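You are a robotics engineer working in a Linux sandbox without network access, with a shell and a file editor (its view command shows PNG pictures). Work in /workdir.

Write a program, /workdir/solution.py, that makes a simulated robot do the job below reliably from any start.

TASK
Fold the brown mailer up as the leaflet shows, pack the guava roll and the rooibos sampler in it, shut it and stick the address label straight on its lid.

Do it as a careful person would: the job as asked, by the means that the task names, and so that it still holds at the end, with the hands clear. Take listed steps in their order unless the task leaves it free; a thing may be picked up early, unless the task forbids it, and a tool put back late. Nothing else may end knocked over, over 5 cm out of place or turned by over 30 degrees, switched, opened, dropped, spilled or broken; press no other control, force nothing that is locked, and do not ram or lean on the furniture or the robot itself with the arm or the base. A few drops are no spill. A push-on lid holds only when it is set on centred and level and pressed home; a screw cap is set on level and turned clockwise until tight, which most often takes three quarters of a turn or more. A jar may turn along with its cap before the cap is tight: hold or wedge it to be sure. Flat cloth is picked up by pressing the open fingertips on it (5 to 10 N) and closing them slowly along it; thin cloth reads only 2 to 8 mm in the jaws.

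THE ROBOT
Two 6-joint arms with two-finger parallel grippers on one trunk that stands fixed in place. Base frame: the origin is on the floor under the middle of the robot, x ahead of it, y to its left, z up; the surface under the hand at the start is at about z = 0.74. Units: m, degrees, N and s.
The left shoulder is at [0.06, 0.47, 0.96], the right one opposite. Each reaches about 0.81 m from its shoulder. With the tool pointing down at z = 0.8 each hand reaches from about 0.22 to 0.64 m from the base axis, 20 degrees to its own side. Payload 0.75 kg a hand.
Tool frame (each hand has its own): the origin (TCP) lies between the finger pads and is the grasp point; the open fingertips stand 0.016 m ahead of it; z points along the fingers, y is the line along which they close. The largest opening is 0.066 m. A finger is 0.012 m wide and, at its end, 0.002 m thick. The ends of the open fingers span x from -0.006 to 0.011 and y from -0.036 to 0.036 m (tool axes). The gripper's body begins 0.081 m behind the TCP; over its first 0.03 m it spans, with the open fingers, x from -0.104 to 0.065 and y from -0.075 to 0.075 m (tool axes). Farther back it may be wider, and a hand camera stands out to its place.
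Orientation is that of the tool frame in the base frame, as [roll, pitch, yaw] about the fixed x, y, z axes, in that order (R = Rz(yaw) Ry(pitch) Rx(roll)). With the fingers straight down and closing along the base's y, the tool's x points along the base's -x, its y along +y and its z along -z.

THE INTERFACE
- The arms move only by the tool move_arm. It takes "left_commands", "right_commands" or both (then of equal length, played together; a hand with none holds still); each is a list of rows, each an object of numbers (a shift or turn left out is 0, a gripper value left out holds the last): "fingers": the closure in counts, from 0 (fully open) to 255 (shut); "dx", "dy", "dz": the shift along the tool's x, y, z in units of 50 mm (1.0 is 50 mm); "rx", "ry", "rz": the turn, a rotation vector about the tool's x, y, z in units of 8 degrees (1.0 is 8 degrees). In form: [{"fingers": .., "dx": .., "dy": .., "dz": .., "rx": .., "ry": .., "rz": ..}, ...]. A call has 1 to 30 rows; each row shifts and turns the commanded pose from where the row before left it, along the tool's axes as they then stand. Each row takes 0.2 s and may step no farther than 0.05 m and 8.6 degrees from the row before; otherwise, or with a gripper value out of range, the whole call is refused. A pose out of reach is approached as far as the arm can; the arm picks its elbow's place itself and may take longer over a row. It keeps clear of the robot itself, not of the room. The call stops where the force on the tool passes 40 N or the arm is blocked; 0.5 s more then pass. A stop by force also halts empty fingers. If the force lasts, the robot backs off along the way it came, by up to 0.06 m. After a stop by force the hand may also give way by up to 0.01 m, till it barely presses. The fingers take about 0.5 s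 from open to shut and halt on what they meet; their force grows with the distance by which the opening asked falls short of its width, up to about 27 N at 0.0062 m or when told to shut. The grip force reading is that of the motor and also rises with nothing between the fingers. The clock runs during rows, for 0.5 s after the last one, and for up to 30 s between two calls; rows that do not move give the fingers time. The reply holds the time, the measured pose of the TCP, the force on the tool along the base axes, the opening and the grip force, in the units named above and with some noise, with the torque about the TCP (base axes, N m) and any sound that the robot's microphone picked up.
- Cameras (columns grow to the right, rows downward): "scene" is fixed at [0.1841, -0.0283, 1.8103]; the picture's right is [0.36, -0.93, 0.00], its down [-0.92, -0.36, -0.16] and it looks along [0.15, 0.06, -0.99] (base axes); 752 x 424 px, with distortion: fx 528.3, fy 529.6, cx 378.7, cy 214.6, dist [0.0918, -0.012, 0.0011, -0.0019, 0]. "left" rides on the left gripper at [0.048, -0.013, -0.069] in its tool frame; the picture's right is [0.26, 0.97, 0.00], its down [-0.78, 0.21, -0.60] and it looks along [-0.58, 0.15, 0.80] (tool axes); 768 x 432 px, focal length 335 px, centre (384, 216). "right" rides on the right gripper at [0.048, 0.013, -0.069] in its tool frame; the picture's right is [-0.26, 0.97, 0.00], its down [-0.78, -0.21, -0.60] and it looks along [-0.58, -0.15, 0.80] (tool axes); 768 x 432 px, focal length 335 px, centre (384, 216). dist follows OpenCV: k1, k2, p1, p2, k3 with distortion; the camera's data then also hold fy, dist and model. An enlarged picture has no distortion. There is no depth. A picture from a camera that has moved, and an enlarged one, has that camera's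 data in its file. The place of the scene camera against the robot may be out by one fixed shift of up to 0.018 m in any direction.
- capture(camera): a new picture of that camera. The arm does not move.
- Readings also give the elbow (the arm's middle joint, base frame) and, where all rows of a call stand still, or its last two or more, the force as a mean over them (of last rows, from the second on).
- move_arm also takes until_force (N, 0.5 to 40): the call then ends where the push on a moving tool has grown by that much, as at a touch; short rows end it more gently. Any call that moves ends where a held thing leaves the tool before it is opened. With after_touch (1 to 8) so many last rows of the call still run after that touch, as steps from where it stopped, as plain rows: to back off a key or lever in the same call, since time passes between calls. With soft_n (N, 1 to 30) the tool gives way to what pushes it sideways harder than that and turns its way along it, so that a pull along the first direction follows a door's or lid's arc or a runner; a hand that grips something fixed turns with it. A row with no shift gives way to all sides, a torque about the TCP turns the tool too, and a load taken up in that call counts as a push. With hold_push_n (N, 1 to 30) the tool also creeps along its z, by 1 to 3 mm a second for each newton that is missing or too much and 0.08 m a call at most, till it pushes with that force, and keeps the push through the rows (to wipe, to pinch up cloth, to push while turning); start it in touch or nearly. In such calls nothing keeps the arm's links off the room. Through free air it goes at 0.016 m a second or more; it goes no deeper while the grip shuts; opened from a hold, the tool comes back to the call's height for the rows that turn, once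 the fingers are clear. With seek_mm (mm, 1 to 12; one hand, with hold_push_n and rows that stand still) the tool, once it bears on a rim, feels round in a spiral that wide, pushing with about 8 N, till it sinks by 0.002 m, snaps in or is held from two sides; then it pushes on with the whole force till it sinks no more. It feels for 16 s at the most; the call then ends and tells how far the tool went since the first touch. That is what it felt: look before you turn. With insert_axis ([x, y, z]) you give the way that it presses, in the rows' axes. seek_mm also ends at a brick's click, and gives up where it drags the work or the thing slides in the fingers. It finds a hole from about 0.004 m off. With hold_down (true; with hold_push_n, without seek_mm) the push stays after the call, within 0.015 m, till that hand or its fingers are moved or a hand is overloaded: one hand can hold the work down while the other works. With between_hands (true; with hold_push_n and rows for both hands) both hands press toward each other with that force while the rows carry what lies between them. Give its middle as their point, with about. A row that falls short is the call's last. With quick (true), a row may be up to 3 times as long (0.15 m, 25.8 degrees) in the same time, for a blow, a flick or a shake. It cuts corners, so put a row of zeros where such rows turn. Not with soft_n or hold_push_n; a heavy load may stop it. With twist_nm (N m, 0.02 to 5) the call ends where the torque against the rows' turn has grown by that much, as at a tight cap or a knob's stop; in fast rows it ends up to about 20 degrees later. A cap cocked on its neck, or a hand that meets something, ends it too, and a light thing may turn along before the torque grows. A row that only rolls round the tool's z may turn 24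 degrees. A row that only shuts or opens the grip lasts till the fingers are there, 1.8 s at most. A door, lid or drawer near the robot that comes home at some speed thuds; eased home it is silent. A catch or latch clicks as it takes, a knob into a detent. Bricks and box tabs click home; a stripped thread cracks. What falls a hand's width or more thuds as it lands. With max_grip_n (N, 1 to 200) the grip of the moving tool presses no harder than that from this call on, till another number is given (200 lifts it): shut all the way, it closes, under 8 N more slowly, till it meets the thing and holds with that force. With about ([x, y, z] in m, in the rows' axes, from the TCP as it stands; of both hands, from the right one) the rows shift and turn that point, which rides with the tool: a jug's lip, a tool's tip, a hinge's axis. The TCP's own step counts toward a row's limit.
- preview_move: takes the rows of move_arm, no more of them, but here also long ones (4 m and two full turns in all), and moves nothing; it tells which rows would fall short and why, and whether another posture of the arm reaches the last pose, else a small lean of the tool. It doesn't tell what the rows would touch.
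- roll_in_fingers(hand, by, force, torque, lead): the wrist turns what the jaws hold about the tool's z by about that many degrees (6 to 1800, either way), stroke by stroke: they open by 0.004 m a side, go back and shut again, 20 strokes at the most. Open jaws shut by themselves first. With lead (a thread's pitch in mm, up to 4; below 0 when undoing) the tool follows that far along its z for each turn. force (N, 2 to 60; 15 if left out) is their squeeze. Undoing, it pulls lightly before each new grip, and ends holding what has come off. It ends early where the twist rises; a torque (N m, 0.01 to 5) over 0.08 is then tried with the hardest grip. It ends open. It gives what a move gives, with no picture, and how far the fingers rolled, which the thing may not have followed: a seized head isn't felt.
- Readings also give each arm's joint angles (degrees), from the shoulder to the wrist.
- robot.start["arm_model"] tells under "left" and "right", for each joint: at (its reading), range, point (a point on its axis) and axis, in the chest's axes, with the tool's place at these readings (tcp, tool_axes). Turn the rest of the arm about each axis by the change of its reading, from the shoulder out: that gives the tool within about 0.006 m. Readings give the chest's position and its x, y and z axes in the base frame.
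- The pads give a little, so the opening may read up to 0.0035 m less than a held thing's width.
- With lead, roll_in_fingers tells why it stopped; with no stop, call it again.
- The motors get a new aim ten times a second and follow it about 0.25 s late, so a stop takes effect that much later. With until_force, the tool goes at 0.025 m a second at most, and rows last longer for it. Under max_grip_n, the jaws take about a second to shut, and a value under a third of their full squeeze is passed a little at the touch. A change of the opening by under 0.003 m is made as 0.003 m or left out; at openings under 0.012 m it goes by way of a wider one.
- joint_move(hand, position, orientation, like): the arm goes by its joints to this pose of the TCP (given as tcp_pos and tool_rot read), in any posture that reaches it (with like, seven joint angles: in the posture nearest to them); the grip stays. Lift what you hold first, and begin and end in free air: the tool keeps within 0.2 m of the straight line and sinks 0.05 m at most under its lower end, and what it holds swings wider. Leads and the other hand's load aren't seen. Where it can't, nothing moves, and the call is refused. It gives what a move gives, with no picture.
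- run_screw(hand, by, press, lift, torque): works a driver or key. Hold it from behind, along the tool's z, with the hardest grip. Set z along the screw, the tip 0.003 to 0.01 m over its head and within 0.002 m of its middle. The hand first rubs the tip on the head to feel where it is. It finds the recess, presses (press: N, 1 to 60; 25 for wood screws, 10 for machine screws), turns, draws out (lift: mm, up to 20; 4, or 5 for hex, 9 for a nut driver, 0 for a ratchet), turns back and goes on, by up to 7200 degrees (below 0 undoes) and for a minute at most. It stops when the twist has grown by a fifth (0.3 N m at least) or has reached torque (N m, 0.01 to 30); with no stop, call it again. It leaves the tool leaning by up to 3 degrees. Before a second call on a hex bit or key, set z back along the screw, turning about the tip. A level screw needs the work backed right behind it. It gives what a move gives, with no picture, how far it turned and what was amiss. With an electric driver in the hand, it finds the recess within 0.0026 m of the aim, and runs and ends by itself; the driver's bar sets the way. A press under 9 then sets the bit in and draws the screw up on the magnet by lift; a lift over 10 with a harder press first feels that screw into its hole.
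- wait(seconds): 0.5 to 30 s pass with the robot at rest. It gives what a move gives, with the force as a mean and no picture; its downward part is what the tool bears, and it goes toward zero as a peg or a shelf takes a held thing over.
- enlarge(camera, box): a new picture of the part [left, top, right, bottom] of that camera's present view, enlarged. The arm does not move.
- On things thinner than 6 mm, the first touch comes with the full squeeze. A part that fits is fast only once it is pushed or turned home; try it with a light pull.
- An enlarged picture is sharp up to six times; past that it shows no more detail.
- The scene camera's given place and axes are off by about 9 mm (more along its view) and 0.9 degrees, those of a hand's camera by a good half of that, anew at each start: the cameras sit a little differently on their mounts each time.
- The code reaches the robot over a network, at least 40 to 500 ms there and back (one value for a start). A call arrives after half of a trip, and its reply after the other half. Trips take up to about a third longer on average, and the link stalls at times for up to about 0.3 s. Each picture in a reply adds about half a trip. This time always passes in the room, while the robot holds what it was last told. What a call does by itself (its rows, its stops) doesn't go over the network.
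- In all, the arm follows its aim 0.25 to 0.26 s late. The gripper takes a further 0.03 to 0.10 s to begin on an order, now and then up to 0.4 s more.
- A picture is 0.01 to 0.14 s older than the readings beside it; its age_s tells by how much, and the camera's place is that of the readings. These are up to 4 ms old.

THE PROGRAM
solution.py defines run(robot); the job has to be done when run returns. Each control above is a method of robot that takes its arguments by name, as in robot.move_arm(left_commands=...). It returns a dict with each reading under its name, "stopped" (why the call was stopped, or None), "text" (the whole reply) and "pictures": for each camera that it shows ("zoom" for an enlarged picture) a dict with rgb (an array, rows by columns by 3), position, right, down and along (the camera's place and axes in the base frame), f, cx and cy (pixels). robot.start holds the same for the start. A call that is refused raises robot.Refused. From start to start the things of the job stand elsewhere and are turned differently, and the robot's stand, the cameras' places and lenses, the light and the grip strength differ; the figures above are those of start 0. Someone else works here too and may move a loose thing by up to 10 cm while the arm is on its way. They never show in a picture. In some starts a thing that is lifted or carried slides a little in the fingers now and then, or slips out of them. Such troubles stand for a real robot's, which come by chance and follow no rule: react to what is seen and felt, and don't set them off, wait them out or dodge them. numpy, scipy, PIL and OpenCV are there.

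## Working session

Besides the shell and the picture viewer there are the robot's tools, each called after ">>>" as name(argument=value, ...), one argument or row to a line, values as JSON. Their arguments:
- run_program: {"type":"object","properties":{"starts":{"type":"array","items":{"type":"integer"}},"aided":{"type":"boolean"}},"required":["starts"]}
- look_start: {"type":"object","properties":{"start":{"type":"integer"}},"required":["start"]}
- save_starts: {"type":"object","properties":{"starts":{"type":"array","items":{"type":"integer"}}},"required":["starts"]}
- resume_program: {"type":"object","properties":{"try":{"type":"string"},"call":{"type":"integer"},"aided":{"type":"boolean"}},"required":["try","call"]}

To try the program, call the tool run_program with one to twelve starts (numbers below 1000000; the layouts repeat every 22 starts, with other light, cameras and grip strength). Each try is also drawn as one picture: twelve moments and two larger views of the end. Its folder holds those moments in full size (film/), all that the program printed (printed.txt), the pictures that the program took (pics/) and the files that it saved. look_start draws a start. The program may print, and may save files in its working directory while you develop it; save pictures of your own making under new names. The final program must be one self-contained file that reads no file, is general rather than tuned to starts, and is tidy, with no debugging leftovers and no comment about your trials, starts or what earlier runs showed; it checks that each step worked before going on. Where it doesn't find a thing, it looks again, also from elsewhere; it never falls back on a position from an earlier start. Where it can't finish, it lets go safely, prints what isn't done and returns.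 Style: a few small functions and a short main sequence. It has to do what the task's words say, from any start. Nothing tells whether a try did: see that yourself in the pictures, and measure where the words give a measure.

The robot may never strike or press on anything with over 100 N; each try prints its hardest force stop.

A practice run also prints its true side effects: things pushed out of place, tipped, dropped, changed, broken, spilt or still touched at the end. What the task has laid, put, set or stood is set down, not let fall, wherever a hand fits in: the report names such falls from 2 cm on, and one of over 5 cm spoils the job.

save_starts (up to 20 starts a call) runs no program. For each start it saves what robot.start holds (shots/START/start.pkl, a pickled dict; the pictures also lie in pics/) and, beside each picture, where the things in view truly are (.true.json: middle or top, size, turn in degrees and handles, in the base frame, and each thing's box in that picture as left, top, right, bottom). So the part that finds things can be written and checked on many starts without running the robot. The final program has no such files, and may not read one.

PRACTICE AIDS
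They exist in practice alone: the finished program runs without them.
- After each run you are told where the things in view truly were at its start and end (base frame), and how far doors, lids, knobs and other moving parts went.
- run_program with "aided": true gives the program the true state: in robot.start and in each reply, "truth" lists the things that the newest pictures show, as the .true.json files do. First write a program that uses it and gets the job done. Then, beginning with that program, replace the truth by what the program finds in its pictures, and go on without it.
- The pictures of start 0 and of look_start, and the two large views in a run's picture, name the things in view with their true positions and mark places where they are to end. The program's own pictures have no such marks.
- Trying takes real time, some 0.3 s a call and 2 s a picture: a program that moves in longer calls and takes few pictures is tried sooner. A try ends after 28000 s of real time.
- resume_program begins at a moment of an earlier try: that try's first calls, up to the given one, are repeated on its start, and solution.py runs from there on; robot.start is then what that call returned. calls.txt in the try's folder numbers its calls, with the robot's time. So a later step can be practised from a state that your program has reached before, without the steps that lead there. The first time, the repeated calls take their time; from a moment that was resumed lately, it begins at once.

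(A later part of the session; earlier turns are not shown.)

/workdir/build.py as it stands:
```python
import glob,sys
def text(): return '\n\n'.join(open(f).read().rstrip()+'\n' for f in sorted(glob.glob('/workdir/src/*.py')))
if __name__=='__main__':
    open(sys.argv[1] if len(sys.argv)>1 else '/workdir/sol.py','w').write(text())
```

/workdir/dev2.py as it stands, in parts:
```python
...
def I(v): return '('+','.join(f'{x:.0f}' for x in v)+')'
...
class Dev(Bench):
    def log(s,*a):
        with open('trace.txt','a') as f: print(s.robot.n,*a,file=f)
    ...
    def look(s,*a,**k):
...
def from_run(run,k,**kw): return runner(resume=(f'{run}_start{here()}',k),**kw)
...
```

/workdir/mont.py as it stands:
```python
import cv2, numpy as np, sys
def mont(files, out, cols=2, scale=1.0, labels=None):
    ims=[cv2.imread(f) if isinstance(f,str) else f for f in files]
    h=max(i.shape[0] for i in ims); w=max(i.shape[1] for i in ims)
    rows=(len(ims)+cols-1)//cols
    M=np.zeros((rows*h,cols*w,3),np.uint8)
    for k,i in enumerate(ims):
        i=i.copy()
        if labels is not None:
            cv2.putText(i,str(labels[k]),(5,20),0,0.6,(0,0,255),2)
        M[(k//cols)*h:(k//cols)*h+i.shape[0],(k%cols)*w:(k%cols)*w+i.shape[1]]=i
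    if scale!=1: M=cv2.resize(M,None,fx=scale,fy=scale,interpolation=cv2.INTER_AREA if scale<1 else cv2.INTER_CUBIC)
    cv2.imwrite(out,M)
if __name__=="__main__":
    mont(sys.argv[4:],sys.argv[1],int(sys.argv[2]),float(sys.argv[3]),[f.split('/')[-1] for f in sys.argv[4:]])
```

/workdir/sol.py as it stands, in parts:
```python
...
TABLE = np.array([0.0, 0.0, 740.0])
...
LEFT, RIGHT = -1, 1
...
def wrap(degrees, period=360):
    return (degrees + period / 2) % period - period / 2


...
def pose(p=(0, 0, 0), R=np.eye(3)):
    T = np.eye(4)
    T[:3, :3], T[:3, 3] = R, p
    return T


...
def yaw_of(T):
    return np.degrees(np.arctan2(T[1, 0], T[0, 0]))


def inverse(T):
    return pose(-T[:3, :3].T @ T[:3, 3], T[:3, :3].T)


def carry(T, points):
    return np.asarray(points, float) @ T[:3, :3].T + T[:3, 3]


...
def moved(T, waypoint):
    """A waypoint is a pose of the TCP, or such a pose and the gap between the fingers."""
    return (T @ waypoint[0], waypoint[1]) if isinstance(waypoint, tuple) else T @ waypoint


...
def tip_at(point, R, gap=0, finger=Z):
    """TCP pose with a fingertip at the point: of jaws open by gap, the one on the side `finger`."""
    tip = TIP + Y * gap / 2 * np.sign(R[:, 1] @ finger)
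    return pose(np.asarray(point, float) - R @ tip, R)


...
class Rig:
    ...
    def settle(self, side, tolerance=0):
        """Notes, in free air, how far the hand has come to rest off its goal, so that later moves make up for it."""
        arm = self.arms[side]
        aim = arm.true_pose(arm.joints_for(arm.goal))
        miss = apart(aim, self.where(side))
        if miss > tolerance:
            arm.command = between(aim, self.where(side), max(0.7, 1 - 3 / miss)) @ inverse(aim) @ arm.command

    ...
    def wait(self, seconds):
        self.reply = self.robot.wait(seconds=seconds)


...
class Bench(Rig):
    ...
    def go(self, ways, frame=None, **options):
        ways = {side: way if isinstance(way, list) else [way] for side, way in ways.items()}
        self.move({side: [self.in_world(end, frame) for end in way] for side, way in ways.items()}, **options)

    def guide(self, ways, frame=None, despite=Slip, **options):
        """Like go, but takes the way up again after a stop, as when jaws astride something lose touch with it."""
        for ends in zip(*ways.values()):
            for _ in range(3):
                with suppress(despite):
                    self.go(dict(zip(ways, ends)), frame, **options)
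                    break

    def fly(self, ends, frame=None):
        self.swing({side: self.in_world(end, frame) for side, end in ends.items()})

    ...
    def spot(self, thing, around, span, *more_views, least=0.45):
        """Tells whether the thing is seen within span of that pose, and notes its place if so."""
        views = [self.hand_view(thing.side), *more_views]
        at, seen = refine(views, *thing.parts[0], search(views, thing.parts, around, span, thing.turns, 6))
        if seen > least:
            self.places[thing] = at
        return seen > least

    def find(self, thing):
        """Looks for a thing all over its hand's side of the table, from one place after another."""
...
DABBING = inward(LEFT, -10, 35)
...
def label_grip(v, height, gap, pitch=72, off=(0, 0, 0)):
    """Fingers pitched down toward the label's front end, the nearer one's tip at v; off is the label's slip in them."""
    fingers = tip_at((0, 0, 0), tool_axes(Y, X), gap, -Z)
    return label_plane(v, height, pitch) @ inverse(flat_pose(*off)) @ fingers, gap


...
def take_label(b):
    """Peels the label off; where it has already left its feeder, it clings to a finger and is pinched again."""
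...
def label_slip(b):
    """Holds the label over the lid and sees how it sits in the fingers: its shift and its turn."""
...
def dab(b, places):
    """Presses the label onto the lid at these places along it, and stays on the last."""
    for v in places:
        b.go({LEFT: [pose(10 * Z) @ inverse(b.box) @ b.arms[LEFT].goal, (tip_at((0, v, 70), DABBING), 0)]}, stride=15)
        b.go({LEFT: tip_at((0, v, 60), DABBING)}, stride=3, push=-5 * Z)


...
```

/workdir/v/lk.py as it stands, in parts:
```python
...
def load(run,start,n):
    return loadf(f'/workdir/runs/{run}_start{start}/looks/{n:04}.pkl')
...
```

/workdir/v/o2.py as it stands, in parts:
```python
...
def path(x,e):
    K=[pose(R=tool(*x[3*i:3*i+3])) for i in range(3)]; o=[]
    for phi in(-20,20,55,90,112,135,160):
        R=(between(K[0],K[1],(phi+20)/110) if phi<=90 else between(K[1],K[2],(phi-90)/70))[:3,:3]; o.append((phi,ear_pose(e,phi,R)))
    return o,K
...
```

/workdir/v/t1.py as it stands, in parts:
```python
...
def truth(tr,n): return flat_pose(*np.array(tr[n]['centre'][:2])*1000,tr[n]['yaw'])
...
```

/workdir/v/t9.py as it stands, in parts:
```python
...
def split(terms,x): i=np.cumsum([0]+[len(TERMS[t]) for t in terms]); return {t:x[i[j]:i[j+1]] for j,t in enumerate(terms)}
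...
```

```bash
cd /workdir/v && cat lk.py | head -30; python - <<'E'
from lk import *
ims=[]
for r,s,n in (('086',278,920),('082',277,None)):
    import glob,pickle
    if n is None:
        n=[int(l.split()[0]) for l in open(f'/workdir/runs/{r}_start{s}/trace.txt') if 'SLIP' in l][0]
    d=load(r,s,n)
    ims.append(np.hstack([cv2.resize((v.rgb).clip(0,255)[...,::-1].astype(np.uint8),(768,432)) for v in d['views']]))
cv2.imwrite('/tmp/m.png',np.vstack(ims))
E
```

```text
"""helpers to reload looks"""
import sys,pickle,types,glob
sys.path.insert(0,'/workdir')
import build
sol=types.ModuleType('sol'); sys.modules['sol']=sol; exec(compile(build.text(),'sol.py','exec'),sol.__dict__)
from sol import *
from mont import mont
np.set_printoptions(suppress=True,linewidth=200,precision=1)
THINGS={t.name:t for t in(GUAVA,ROOIBOS,LABEL)}
def load(run,start,n):
    return loadf(f'/workdir/runs/{run}_start{start}/looks/{n:04}.pkl')
def loadf(f):
    d=pickle.load(open(f,'rb')); vs=[]
    for j,p,fo,c in d['views']:
        v=View.__new__(View); v.rgb=cv2.imdecode(j,1)[...,::-1].astype(np.float32); v.pose,v.focal,v.centre,v.gain,v.scored=p,fo,c,np.ones(3,np.float32),{}
        vs.append(v)
    d['views']=vs; return d
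def true_at(d,name):
    t=d['truth'][name]; c=np.array(t['centre'])*1000-TABLE
    return flat_pose(c[0],c[1],t['yaw']),c[2]
def draw(v,*sets):
    im=np.ascontiguousarray(v.rgb[...,::-1].clip(0,255).astype(np.uint8))
    for solids,col in sets:
        for f in v.faces(solids): cv2.polylines(im,[np.round(f*8).clip(-1e5,1e5).astype(np.int32)],True,col,1,cv2.LINE_AA,3)
    return im
```

View /tmp/m.png

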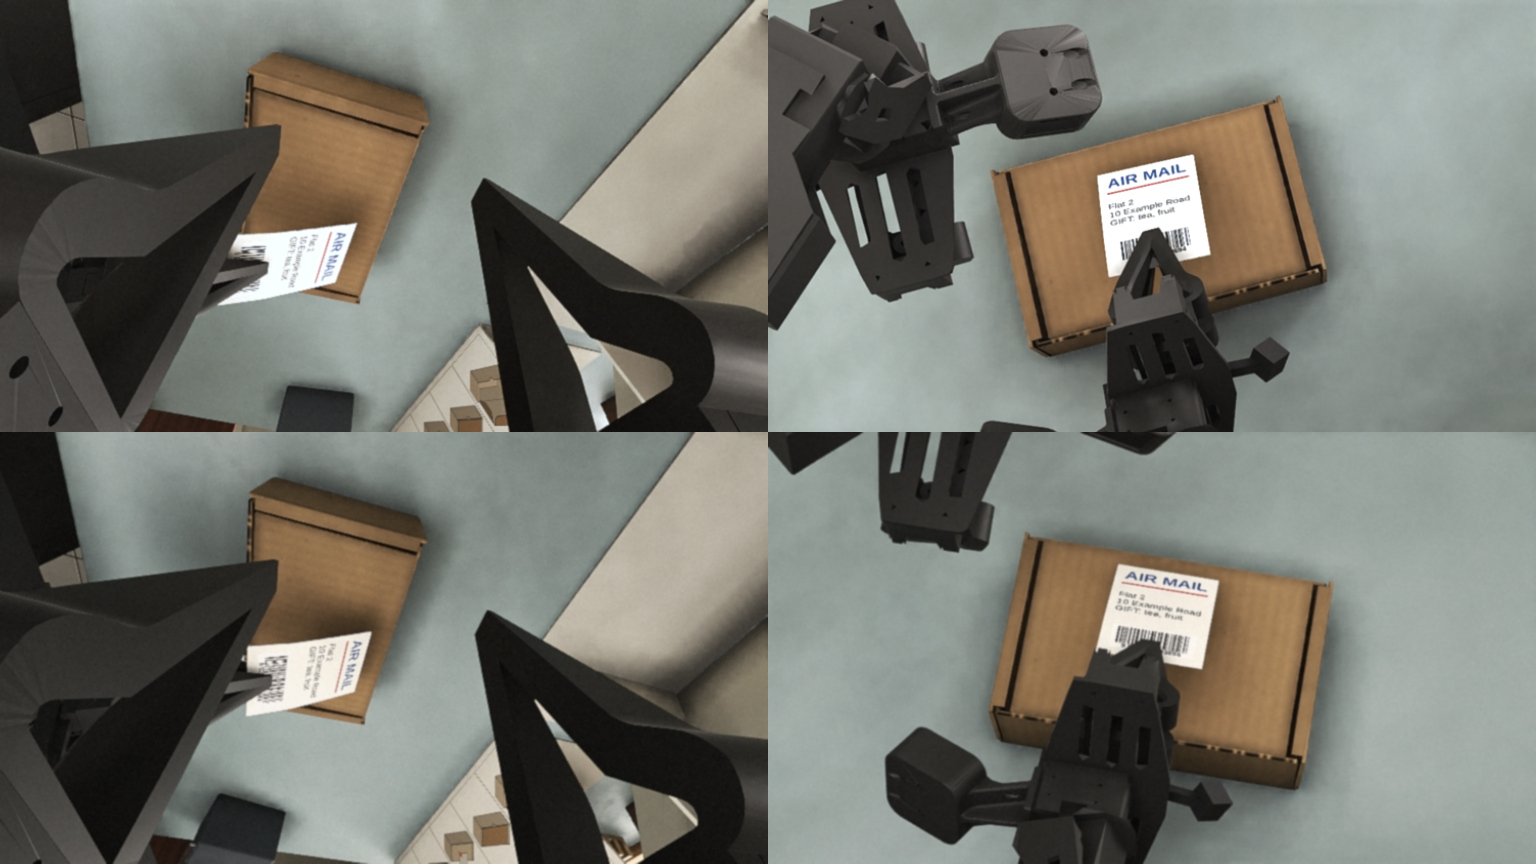

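```bash
cd /workdir && cat > exp_lab.py <<'E'
import sys; sys.path.insert(0,'/workdir')
from dev2 import *
import dev2
dev2.PREVIEW=False
SH=[]
def snap(b,side=RIGHT,box=(230,60,620,330)):
    SH.append(cv2.resize(b.robot.enlarge(camera=b.arms[side].name,box=list(box))['pictures']['zoom']['rgb'][...,::-1],(520,360)))
    n=len(SH); ims=SH+[SH[0]*0]*(-n%3); cv2.imwrite('/tmp/m.png',np.vstack([np.hstack(ims[i:i+3]) for i in range(0,len(ims),3)]))
    t=b.robot.truth.get('address label'); b.log('snap',n,'label',I([*carry(inverse(b.box),np.array(t['centre'])*1000-TABLE),wrap(t['yaw']-yaw_of(b.box)),t['tilt']]))
def to_dab(b):
    take_label(b); snap(b)
    off=sol.label_slip(b)
    b.go({RIGHT: [label_grip(v, height, 0, 26, off) for v, height in ((-16, 92), (-19, 78), (-21, 66))]}, stride=3)
    b.fly({LEFT: (tip_at((-40, 30, 110), DABBING), 0)})
    dab(b, (34, 23, 12)); snap(b)
    return off
E
cat > solution.py <<'E'
import sys; sys.path.insert(0,'/workdir')
from exp_lab import *
def f(b):
    b.look(); off=to_dab(b)
    b.go({RIGHT: label_grip(-21, 66, 16, 26, off)}, rest=1); snap(b)
    for v,h in ((-27,67),(-33,68),(-40,69)):
        b.guide({RIGHT:[label_grip(v,h,16,26,off)]},stride=3); snap(b)
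run=from_run('082',14,only=f)
E
```

```text
(no output)
```

>>> resume_program(
  try="082_start278",
  call=884,
  aided=true,
)

```text
start 278: the program ran to its end; ended at 1050 s after 41 calls; force stops 0; side effects: parcel label is still touched; picture: runs/087_start278/film.png
truly, at the start (base frame, m): brown mailer middle [0.355, -0.089, 0.741], turned -128.0 degrees; guava roll middle [0.528, 0.188, 0.748], turned 79.0 degrees; brown mailer inside top [0.358, -0.092, 0.743], turned -128.0 degrees; rooibos sampler middle [0.403, 0.193, 0.749], turned -127.0 degrees; address label middle [0.418, -0.438, 0.815], turned -86.0 degrees; brown mailer left front ear middle [0.359, 0.054, 0.741], turned to -0.0 degrees (shut 90.0, open 0.0); brown mailer left outer wall middle [0.431, 0.008, 0.741], turned to -0.0 degrees (shut 90.0, open 0.0); brown mailer left wall top middle [0.451, 0.034, 0.741], turned to 0.0 degrees (shut 90.0, open 0.0); brown mailer left inner wall middle [0.471, 0.059, 0.741], turned to 0.0 degrees (shut 90.0, open 0.0); brown mailer front wall middle [0.288, -0.036, 0.741], turned to 0.0 degrees (shut 90.0, open 0.0); brown mailer right outer wall middle [0.279, -0.186, 0.741], turned to -0.0 degrees (shut 90.0, open 0.0); brown mailer right wall top middle [0.259, -0.212, 0.741], turned to 0.0 degrees (shut 90.0, open 0.0); brown mailer right back ear middle [0.351, -0.232, 0.741], turned to 0.0 degrees (shut 90.0, open 0.0); brown mailer right front ear middle [0.218, -0.127, 0.741], turned to -0.0 degrees (shut 90.0, open 0.0); brown mailer right inner wall middle [0.239, -0.237, 0.741], turned to 0.0 degrees (shut 90.0, open 0.0); brown mailer back wall middle [0.423, -0.142, 0.741], turned to -0.0 degrees (shut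 90.0, open 0.0)
truly, at the end (base frame, m): brown mailer middle [0.404, 0.014, 0.741], turned -91.0 degrees; address label middle [0.402, 0.014, 0.801], turned -92.0 degrees; brown mailer lid middle [0.404, 0.014, 0.798], turned to 91.5 degrees (shut 90.0, open 0.0); brown mailer front wall middle [0.347, 0.016, 0.771], turned to 89.4 degrees (shut 90.0, open 0.0); brown mailer tuck flap middle [0.35, 0.016, 0.77], turned to 88.0 degrees (shut 90.0, open 0.0); brown mailer back wall middle [0.46, 0.013, 0.771], turned to 90.9 degrees (shut 90.0, open 0.0); brown mailer left lid wing middle [0.406, 0.091, 0.777], turned to 103.2 degrees (shut 90.0, open 0.0); brown mailer left wall top middle [0.406, 0.104, 0.801], turned to 83.2 degrees (shut 90.0, open 0.0); brown mailer left inner wall middle [0.406, 0.101, 0.772], turned to 96.1 degrees (shut 90.0, open 0.0); brown mailer left outer wall middle [0.406, 0.108, 0.771], turned to 89.6 degrees (shut 90.0, open 0.0); brown mailer right wall top middle [0.401, -0.076, 0.801], turned to 90.1 degrees (shut 90.0, open 0.0); brown mailer right inner wall middle [0.401, -0.072, 0.771], turned to 89.2 degrees (shut 90.0, open 0.0); brown mailer right outer wall middle [0.401, -0.079, 0.771], turned to 89.5 degrees (shut 90.0, open 0.0); dryer leaflet middle [0.74, 0.093, 0.873], turned 84.0 degrees
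truly, parts that move: brown mailer left front ear turns from 90 (shut) to 0 (open) degrees: -0 at the start, -0 to 89.5 on the way, 89.5 at the end; brown mailer left outer wall turns from 90 (shut) to 0 (open) degrees: -0 at the start, -0 to 89.6 on the way, 89.6 at the end; brown mailer left wall top turns from 90 (shut) to 0 (open) degrees: 0 at the start, 0 to 83.2 on the way, 83.2 at the end; brown mailer left inner wall turns from 90 (shut) to 0 (open) degrees: 0 at the start, 0 to 96.1 on the way, 96.1 at the end; brown mailer front wall turns from 90 (shut) to 0 (open) degrees: 0 at the start, 0 to 89.4 on the way, 89.4 at the end; brown mailer right outer wall turns from 90 (shut) to 0 (open) degrees: -0 at the start, -0 to 89.5 on the way, 89.5 at the end; brown mailer right wall top turns from 90 (shut) to 0 (open) degrees: 0 at the start, 0 to 90.1 on the way, 90.1 at the end; brown mailer right back ear turns from 90 (shut) to 0 (open) degrees: 0 at the start, 0 to 0 on the way, 0 at the end
```

```bash
cd /workdir; tail -22 runs/087_start278/trace.txt | cut -c1-130; grep SLIP runs/087_start278/trace.txt
```

```text
902 snap 1 label (454,34,131,4,74)
904 label_sli:1635 R(2,-19,130)e(2,1,-5)F(15,-3,3)g0.0 
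905 label_sli:1638 L(-116,24,177)e(-6,-1,-13)F(-14,-14,-5)g66.0 
906 label_sli:1639 R(-3,-19,128)e(-3,1,3)F(-2,-0,3)g0.0 
908 SLIP [ 1.1 12.  -0.8] true (-1,7,113,-1,32)
909  R(-1,-30,72)e(-0,1,1)F(16,-3,6)g0.0 B(1,-1,1,-0) 
910  L(-41,32,107)e(-1,2,-3)F(3,3,4)g0.0 B(1,-1,1,-0) Lid=86 Tuck=94 
911 dab:1651 L(-1,34,67)e(-1,-0,-3)F(-13,-13,6)g0.0 B(1,-1,1,-0) 
912 dab:1652 L(1,34,66)e(1,0,6)F(-4,-1,15)g0.0 B(1,-1,1,-0) 
913 dab:1651 L(-0,21,69)e(-0,-2,-1)F(12,15,-5)g0.0 B(1,-1,1,-0) 
914 dab:1652 L(2,21,64)e(2,-2,4)F(-13,-15,16)g0.0 B(3,0,1,-0) Lid=91 Tuck=89 
915 dab:1651 L(1,11,69)e(1,-1,-1)F(11,14,-4)g0.0 B(3,0,1,-0) 
916 dab:1652 L(0,10,63)e(0,-2,3)F(-15,-12,17)g0.0 B(4,0,1,-0) 
917 snap 2 label (4,-1,66,-1,2)
918  R(-1,-27,79)e(-1,2,0)F(-2,-0,-6)g16.1 B(4,0,1,-0) 
919 snap 3 label (4,2,69,-1,2)
920 guide:777 R(0,-33,79)e(1,1,-1)F(-16,4,-7)g16.1 
921 snap 4 label (4,0,67,-1,2)
922 guide:777 R(0,-39,81)e(1,1,0)F(-16,4,-8)g16.1 
923 snap 5 label (4,-2,61,-1,2)
924 guide:777 R(1,-46,82)e(2,2,0)F(-15,4,-8)g16.1 B(4,0,1,-0) 
925 snap 6 label (4,-2,61,-1,2)
908 SLIP [ 1.1 12.  -0.8] true (-1,7,113,-1,32)
```

View /tmp/m.png

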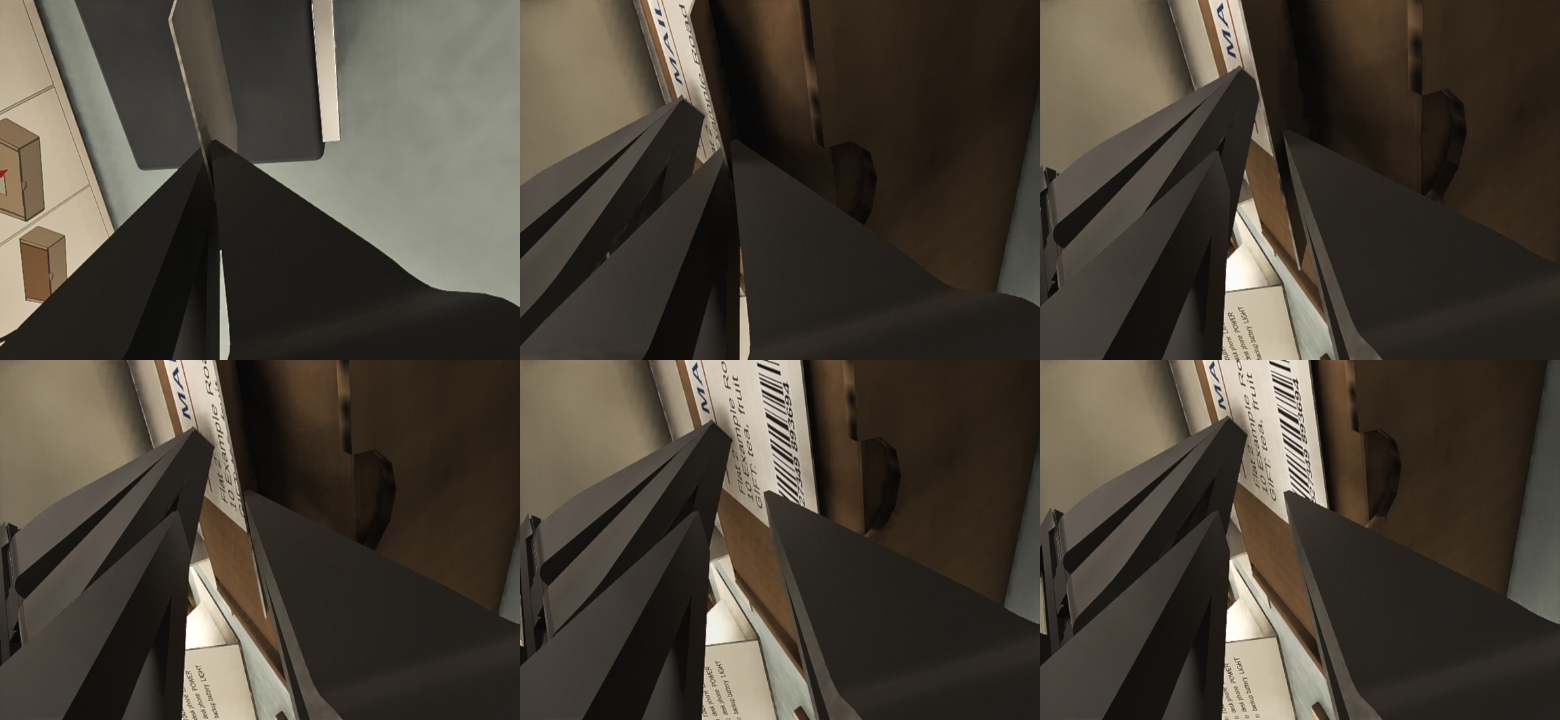

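```bash
cd /workdir && cat >> exp_lab.py <<'E'
def deep_peel(b,pinch=[(-48, 63, 60), (-36, 63, 60), (-30, 72, 50), (-24, 76, 30), (-20, 77, 0)]):
    at = b.places[LABEL]
    b.fly({RIGHT: moved(pose(40 * X), label_grip(-45, 135, OPEN))}, at)
    b.spot(LABEL, at, (30, 30)); at = b.places[LABEL]
    b.go({RIGHT: [label_grip(-48, 95, 60), label_grip(-48, 75, 60)]}, at, stride=10, rest=1)
    b.settle(RIGHT)
    for k,p in enumerate(pinch):
        b.guide({RIGHT: [label_grip(*p)]}, at, Stop, stride=3)
        if k>1: snap(b,box=(130,20,720,420))
    b.wait(0.5)
    b.guide({RIGHT: [label_grip(-18, 112, 0), label_grip(5, 160, 0)]}, at, Stop, stride=5)
E
cat > solution.py <<'E'
import sys; sys.path.insert(0,'/workdir')
from exp_lab import *
sol.peel_label=deep_peel
def f(b):
    b.look(); off=to_dab(b)
    b.go({RIGHT: label_grip(-21, 66, 16, 26, off)}, rest=1); snap(b)
    for v,h in ((-27,67),(-33,68)):
        b.guide({RIGHT:[label_grip(v,h,16,26,off)]},stride=3); snap(b)
    for v,h,p in ((-30,66,45),(-30,66,62),(-40,66,62),(-50,66,62)):
        b.guide({RIGHT:[label_grip(v,h,16,p,off)]},stride=3,swing=3); snap(b)
run=from_run('082',14,only=f)
E
```

```text
(no output)
```

>>> resume_program(
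  try="082_start278",
  call=884,
  aided=true,
)

```text
start 278: the program ran to its end; ended at 1057 s after 50 calls; force stops 0; side effects: parcel label is still touched; picture: runs/088_start278/film.png
truly, at the start (base frame, m): brown mailer middle [0.355, -0.089, 0.741], turned -128.0 degrees; guava roll middle [0.528, 0.188, 0.748], turned 79.0 degrees; brown mailer inside top [0.358, -0.092, 0.743], turned -128.0 degrees; rooibos sampler middle [0.403, 0.193, 0.749], turned -127.0 degrees; address label middle [0.418, -0.438, 0.815], turned -86.0 degrees; brown mailer left front ear middle [0.359, 0.054, 0.741], turned to -0.0 degrees (shut 90.0, open 0.0); brown mailer left outer wall middle [0.431, 0.008, 0.741], turned to -0.0 degrees (shut 90.0, open 0.0); brown mailer left wall top middle [0.451, 0.034, 0.741], turned to 0.0 degrees (shut 90.0, open 0.0); brown mailer left inner wall middle [0.471, 0.059, 0.741], turned to 0.0 degrees (shut 90.0, open 0.0); brown mailer front wall middle [0.288, -0.036, 0.741], turned to 0.0 degrees (shut 90.0, open 0.0); brown mailer right outer wall middle [0.279, -0.186, 0.741], turned to -0.0 degrees (shut 90.0, open 0.0); brown mailer right wall top middle [0.259, -0.212, 0.741], turned to 0.0 degrees (shut 90.0, open 0.0); brown mailer right back ear middle [0.351, -0.232, 0.741], turned to 0.0 degrees (shut 90.0, open 0.0); brown mailer right front ear middle [0.218, -0.127, 0.741], turned to -0.0 degrees (shut 90.0, open 0.0); brown mailer right inner wall middle [0.239, -0.237, 0.741], turned to 0.0 degrees (shut 90.0, open 0.0); brown mailer back wall middle [0.423, -0.142, 0.741], turned to -0.0 degrees (shut 90.0, open 0.0)
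truly, at the end (base frame, m): address label middle [0.401, 0.018, 0.802], turned -90.0 degrees; brown mailer lid middle [0.403, 0.017, 0.798], turned to 91.3 degrees (shut 90.0, open 0.0); brown mailer front wall middle [0.346, 0.018, 0.771], turned to 89.3 degrees (shut 90.0, open 0.0); brown mailer tuck flap middle [0.349, 0.018, 0.77], turned to 88.2 degrees (shut 90.0, open 0.0); brown mailer back wall middle [0.459, 0.016, 0.771], turned to 91.1 degrees (shut 90.0, open 0.0); brown mailer left lid wing middle [0.404, 0.094, 0.777], turned to 103.2 degrees (shut 90.0, open 0.0); brown mailer left wall top middle [0.404, 0.107, 0.801], turned to 83.2 degrees (shut 90.0, open 0.0); brown mailer left inner wall middle [0.404, 0.103, 0.772], turned to 96.1 degrees (shut 90.0, open 0.0); brown mailer right wall top middle [0.402, -0.073, 0.801], turned to 90.1 degrees (shut 90.0, open 0.0); brown mailer left outer wall middle [0.404, 0.11, 0.771], turned to 89.6 degrees (shut 90.0, open 0.0); brown mailer right inner wall middle [0.402, -0.069, 0.772], turned to 89.2 degrees (shut 90.0, open 0.0); brown mailer right outer wall middle [0.402, -0.077, 0.771], turned to 89.5 degrees (shut 90.0, open 0.0); dryer leaflet middle [0.74, 0.093, 0.873], turned 84.0 degrees
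truly, parts that move: brown mailer left front ear turns from 90 (shut) to 0 (open) degrees: -0 at the start, -0 to 89.5 on the way, 89.5 at the end; brown mailer left outer wall turns from 90 (shut) to 0 (open) degrees: -0 at the start, -0 to 89.6 on the way, 89.6 at the end; brown mailer left wall top turns from 90 (shut) to 0 (open) degrees: 0 at the start, 0 to 83.2 on the way, 83.2 at the end; brown mailer left inner wall turns from 90 (shut) to 0 (open) degrees: 0 at the start, 0 to 96.1 on the way, 96.1 at the end; brown mailer front wall turns from 90 (shut) to 0 (open) degrees: 0 at the start, 0 to 89.3 on the way, 89.3 at the end; brown mailer right outer wall turns from 90 (shut) to 0 (open) degrees: -0 at the start, -0 to 89.5 on the way, 89.5 at the end; brown mailer right wall top turns from 90 (shut) to 0 (open) degrees: 0 at the start, 0 to 90.1 on the way, 90.1 at the end; brown mailer right back ear turns from 90 (shut) to 0 (open) degrees: 0 at the start, 0 to 0 on the way, 0 at the end
```

```bash
cd /workdir; tail -42 runs/088_start278/trace.txt | cut -c1-110 | grep -v dab:
```

```text
891 take_labe:1630 R(491,12,145)e(-2,-0,0)F(-2,2,7)g66.0 
892 take_labe:1630 SPOT addre True (420,-436,-86) true (418,-438,75,-86,0)
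893 take_labe:1630 R(453,2,83)e(-2,-2,-1)F(0,3,5)g60.0 
894 guide:777 R(454,3,72)e(-1,-1,0)F(-0,3,5)g60.0 
895 guide:777 R(453,15,71)e(-1,-0,-1)F(1,-9,1)g60.0 
896 guide:777 R(455,16,80)e(0,-1,0)F(1,-2,-9)g49.7 
897 snap 1 label (454,22,82,5,0)
898 guide:777 R(454,11,80)e(-0,-2,-1)F(-1,12,-4)g29.7 
899 snap 2 label (454,25,85,5,0)
900 guide:777 R(455,4,78)e(-1,1,1)F(-2,12,0)g0.0 
901 snap 3 label (454,26,88,5,0)
902 take_labe:1630 
903 guide:777 R(454,5,111)e(-2,0,-1)F(-0,-1,-8)g0.0 
904 guide:777 R(454,27,160)e(1,-1,-0)F(1,-1,-8)g0.0 
905 snap 4 label (455,30,144,5,74)
907 label_sli:1635 R(2,-19,132)e(2,1,-3)F(16,-3,4)g0.0 
908 label_sli:1638 L(-114,23,177)e(-4,-2,-13)F(-12,-13,-4)g66.0 
909 label_sli:1639 R(-2,-20,128)e(-2,-0,3)F(5,-2,4)g0.0 
911 SLIP [ 2.1 -1.5 -0.2] true (1,-7,118,-0,32)
912  R(-4,-18,66)e(-1,1,1)F(15,-3,6)g0.0 B(1,-1,1,-0) 
913  L(-43,31,107)e(-3,1,-3)F(1,3,4)g0.0 B(1,-1,1,-0) 
920 snap 5 label (-0,-1,69,1,9)
921  R(-5,-15,77)e(-3,2,4)F(-17,2,-8)g16.3 
922 snap 6 label (-0,9,75,1,4)
923 guide:777 R(-2,-22,75)e(0,0,2)F(-14,4,-8)g16.1 
924 snap 7 label (-0,0,70,1,4)
925 guide:777 R(-2,-28,73)e(0,1,-1)F(-16,5,-9)g16.1 
926 snap 8 label (-0,-2,67,1,4)
927 guide:777 R(-4,-24,71)e(-2,-0,-0)F(-2,-0,-7)g16.1 
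928 snap 9 label (-0,-1,68,1,4)
929 guide:777 R(-4,-22,70)e(-2,1,2)F(18,-9,1)g16.1 
930 snap 10 label (-0,0,70,1,4)
931 guide:777 R(-5,-32,70)e(-3,-0,1)F(-20,8,-4)g16.1 
932 snap 11 label (-0,-2,66,1,4)
933 guide:777 R(-5,-43,69)e(-3,-0,1)F(-20,8,-4)g16.1 
934 snap 12 label (-0,-3,62,1,4)
```

View /tmp/m.png

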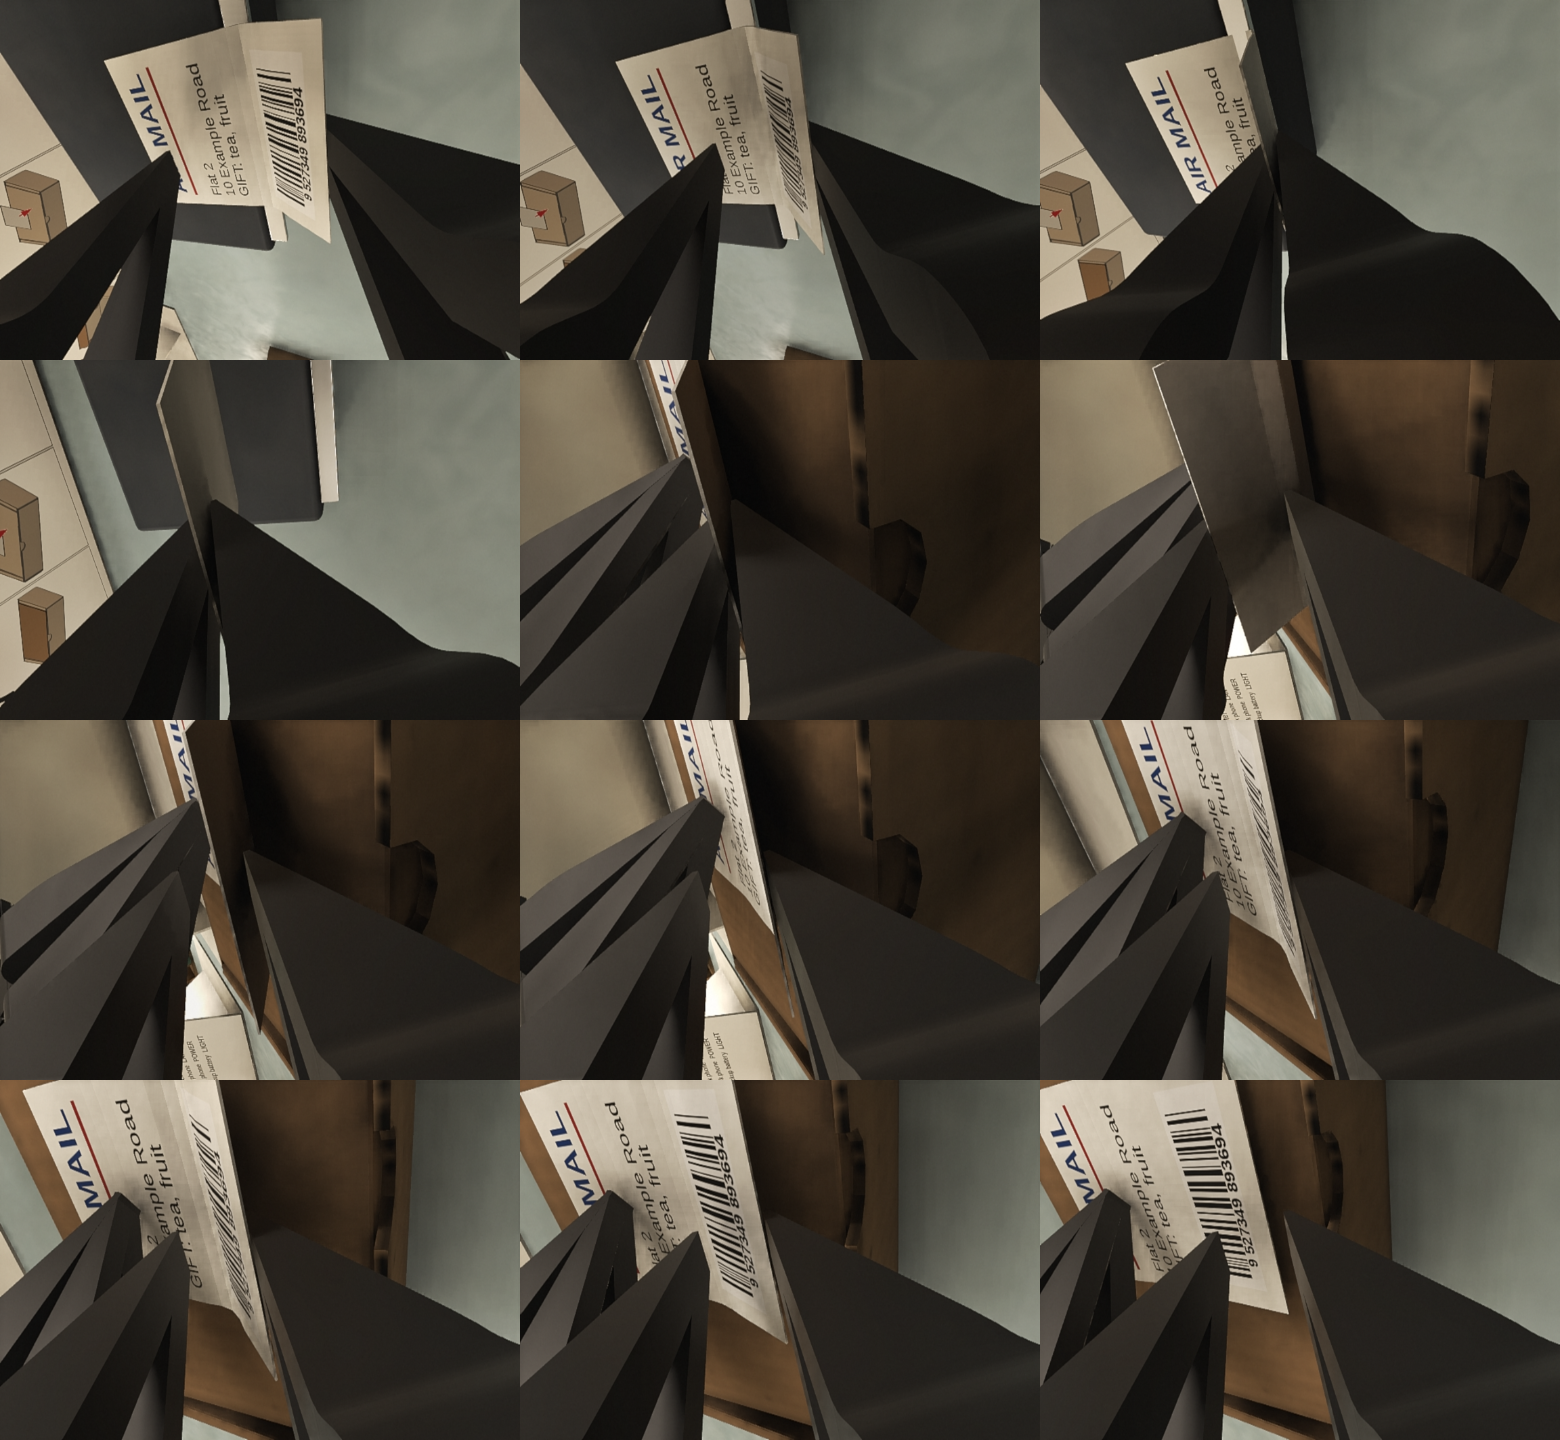

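```bash
cd /workdir && cat > solution.py <<'E'
import sys; sys.path.insert(0,'/workdir')
from exp_lab import *
def f(b):
    b.find(LABEL); at = b.places[LABEL]
    b.fly({RIGHT: moved(pose(40 * X), label_grip(-45, 135, OPEN))}, at)
    b.spot(LABEL, at, (30, 30)); at = b.places[LABEL]
    for d,z in ((0,63),(3,63),(3,61)):
        b.go({RIGHT: [label_grip(-52, 95, 60), label_grip(-48, 75, 60)]}, at, stride=10, rest=1)
        b.settle(RIGHT)
        for k,p in enumerate([(-48, z, 60), (-36+d, z, 60), (-33.5+d, 69, 55),(-31+d, 75, 50), (-27, 83, 30)]):
            b.guide({RIGHT: [label_grip(*p)]}, at, Stop, stride=3)
            if k>0: snap(b,box=(330,40,720,310))
        b.guide({RIGHT: [label_grip(-52,85,60)]}, at, Stop, stride=3)
run=from_run('082',14,only=f)
E
```

```text
(no output)
```

>>> resume_program(
  try="082_start278",
  call=884,
  aided=true,
)

```text
start 278: the program ran to its end; ended at 1035 s after 38 calls; force stops 0; side effects: none; picture: runs/089_start278/film.png
truly, at the start (base frame, m): brown mailer middle [0.355, -0.089, 0.741], turned -128.0 degrees; guava roll middle [0.528, 0.188, 0.748], turned 79.0 degrees; brown mailer inside top [0.358, -0.092, 0.743], turned -128.0 degrees; rooibos sampler middle [0.403, 0.193, 0.749], turned -127.0 degrees; address label middle [0.418, -0.438, 0.815], turned -86.0 degrees; brown mailer left front ear middle [0.359, 0.054, 0.741], turned to -0.0 degrees (shut 90.0, open 0.0); brown mailer left outer wall middle [0.431, 0.008, 0.741], turned to -0.0 degrees (shut 90.0, open 0.0); brown mailer left wall top middle [0.451, 0.034, 0.741], turned to 0.0 degrees (shut 90.0, open 0.0); brown mailer left inner wall middle [0.471, 0.059, 0.741], turned to 0.0 degrees (shut 90.0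, open 0.0); brown mailer front wall middle [0.288, -0.036, 0.741], turned to 0.0 degrees (shut 90.0, open 0.0); brown mailer right outer wall middle [0.279, -0.186, 0.741], turned to -0.0 degrees (shut 90.0, open 0.0); brown mailer right wall top middle [0.259, -0.212, 0.741], turned to 0.0 degrees (shut 90.0, open 0.0); brown mailer right back ear middle [0.351, -0.232, 0.741], turned to 0.0 degrees (shut 90.0, open 0.0); brown mailer right front ear middle [0.218, -0.127, 0.741], turned to -0.0 degrees (shut 90.0, open 0.0); brown mailer right inner wall middle [0.239, -0.237, 0.741], turned to 0.0 degrees (shut 90.0, open 0.0); brown mailer back wall middle [0.423, -0.142, 0.741], turned to -0.0 degrees (shut 90.0, open 0.0)
truly, at the end (base frame, m): address label middle [0.441, -0.438, 0.815], turned -86.0 degrees; label feeder middle [0.46, -0.435, 0.777], turned -86.0 degrees; brown mailer left wall top middle [0.405, 0.107, 0.801], turned to 83.2 degrees (shut 90.0, open 0.0); brown mailer left outer wall middle [0.405, 0.111, 0.771], turned to 89.6 degrees (shut 90.0, open 0.0); brown mailer left inner wall middle [0.405, 0.103, 0.772], turned to 96.1 degrees (shut 90.0, open 0.0); brown mailer left lid wing middle [0.405, 0.094, 0.777], turned to 103.2 degrees (shut 90.0, open 0.0); white plug middle [0.355, 0.423, 0.746], turned 174.0 degrees; blue plug middle [0.288, 0.459, 0.746], turned 174.0 degrees; brown mailer lid middle [0.404, 0.017, 0.798], turned to 91.1 degrees (shut 90.0, open 0.0); brown mailer front wall middle [0.346, 0.018, 0.771], turned to 89.1 degrees (shut 90.0, open 0.0); brown mailer tuck flap middle [0.349, 0.018, 0.77], turned to 88.6 degrees (shut 90.0, open 0.0); brown mailer back wall middle [0.459, 0.016, 0.771], turned to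 91.3 degrees (shut 90.0, open 0.0); mailer leaflet middle [0.712, -0.359, 0.873], turned -94.0 degrees; brown mailer right wall top middle [0.402, -0.073, 0.801], turned to 90.1 degrees (shut 90.0, open 0.0); brown mailer right inner wall middle [0.402, -0.069, 0.772], turned to 89.2 degrees (shut 90.0, open 0.0); brown mailer right outer wall middle [0.402, -0.076, 0.771], turned to 89.5 degrees (shut 90.0, open 0.0)
truly, parts that move: brown mailer left front ear turns from 90 (shut) to 0 (open) degrees: -0 at the start, -0 to -0 on the way, -0 at the end; brown mailer left outer wall turns from 90 (shut) to 0 (open) degrees: -0 at the start, -0 to 89.6 on the way, 89.6 at the end; brown mailer left wall top turns from 90 (shut) to 0 (open) degrees: 0 at the start, 0 to 83.2 on the way, 83.2 at the end; brown mailer left inner wall turns from 90 (shut) to 0 (open) degrees: 0 at the start, 0 to 96.1 on the way, 96.1 at the end; brown mailer front wall turns from 90 (shut) to 0 (open) degrees: 0 at the start, 0 to 89.1 on the way, 89.1 at the end; brown mailer right outer wall turns from 90 (shut) to 0 (open) degrees: -0 at the start, -0 to 89.5 on the way, 89.5 at the end; brown mailer right wall top turns from 90 (shut) to 0 (open) degrees: 0 at the start, 0 to 90.1 on the way, 90.1 at the end; brown mailer right back ear turns from 90 (shut) to 0 (open) degrees: 0 at the start, 0 to 0 on the way, 0 at the end
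```

```bash
cd /workdir; tail -33 runs/089_start278/trace.txt | cut -c1-110 
```

```text
890  R(455,3,83)e(-3,-1,-1)F(-0,1,4)g60.0 
891 guide:777 R(456,4,73)e(-1,-0,0)F(-0,3,5)g60.0 
892 guide:777 R(456,15,71)e(-0,-1,-1)F(1,-9,1)g60.0 
893 snap 1 label (457,21,75,5,0)
894 guide:777 R(457,15,78)e(1,-1,0)F(1,-2,-9)g55.4 
895 snap 2 label (457,21,80,5,0)
896 guide:777 R(456,16,83)e(0,-1,1)F(0,-2,-9)g49.9 
897 snap 3 label (456,23,83,5,0)
898 guide:777 R(456,10,87)e(-1,-1,-1)F(-2,11,-5)g29.9 
899 snap 4 label (456,25,86,5,0)
900 guide:777 R(457,-0,94)e(-1,-0,0)F(-1,11,-6)g60.0 
901  R(457,4,84)e(-0,-0,-0)F(-1,1,5)g60.0 
902 guide:777 R(457,5,72)e(-0,1,-0)F(2,3,6)g60.0 
903 guide:777 R(456,15,70)e(-0,-4,-2)F(0,-12,2)g60.3 
904 snap 5 label (457,21,74,5,0)
905 guide:777 R(456,18,76)e(-1,-1,-1)F(1,-0,-8)g54.5 
906 snap 6 label (457,22,82,5,11)
907 guide:777 R(455,19,82)e(-1,-1,-1)F(-0,-2,-9)g50.4 
908 snap 7 label (456,23,86,5,16)
909 guide:777 R(457,10,87)e(-0,-1,-0)F(-1,11,-6)g30.4 
910 snap 8 label (457,44,75,5,0)
911 guide:777 R(457,-0,93)e(-1,-0,-1)F(-1,9,-6)g60.5 
912  R(457,4,83)e(-1,0,-1)F(-1,4,5)g60.5 
913 guide:777 R(457,5,71)e(-1,1,1)F(-1,2,6)g60.5 
914 guide:777 R(456,20,70)e(0,1,0)F(-0,-10,2)g60.5 
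915 snap 9 label (457,44,75,5,0)
916 guide:777 R(457,20,78)e(1,1,0)F(1,0,-8)g54.5 
917 snap 10 label (457,44,75,5,0)
918 guide:777 R(457,19,83)e(1,-0,1)F(-0,-1,-8)g51.3 
919 snap 11 label (457,44,75,5,0)
920 guide:777 R(458,11,87)e(1,-0,-0)F(-0,11,-5)g29.9 
921 snap 12 label (457,44,75,5,0)
922 guide:777 R(457,0,94)e(-1,0,-0)F(-1,11,-5)g59.8 
```

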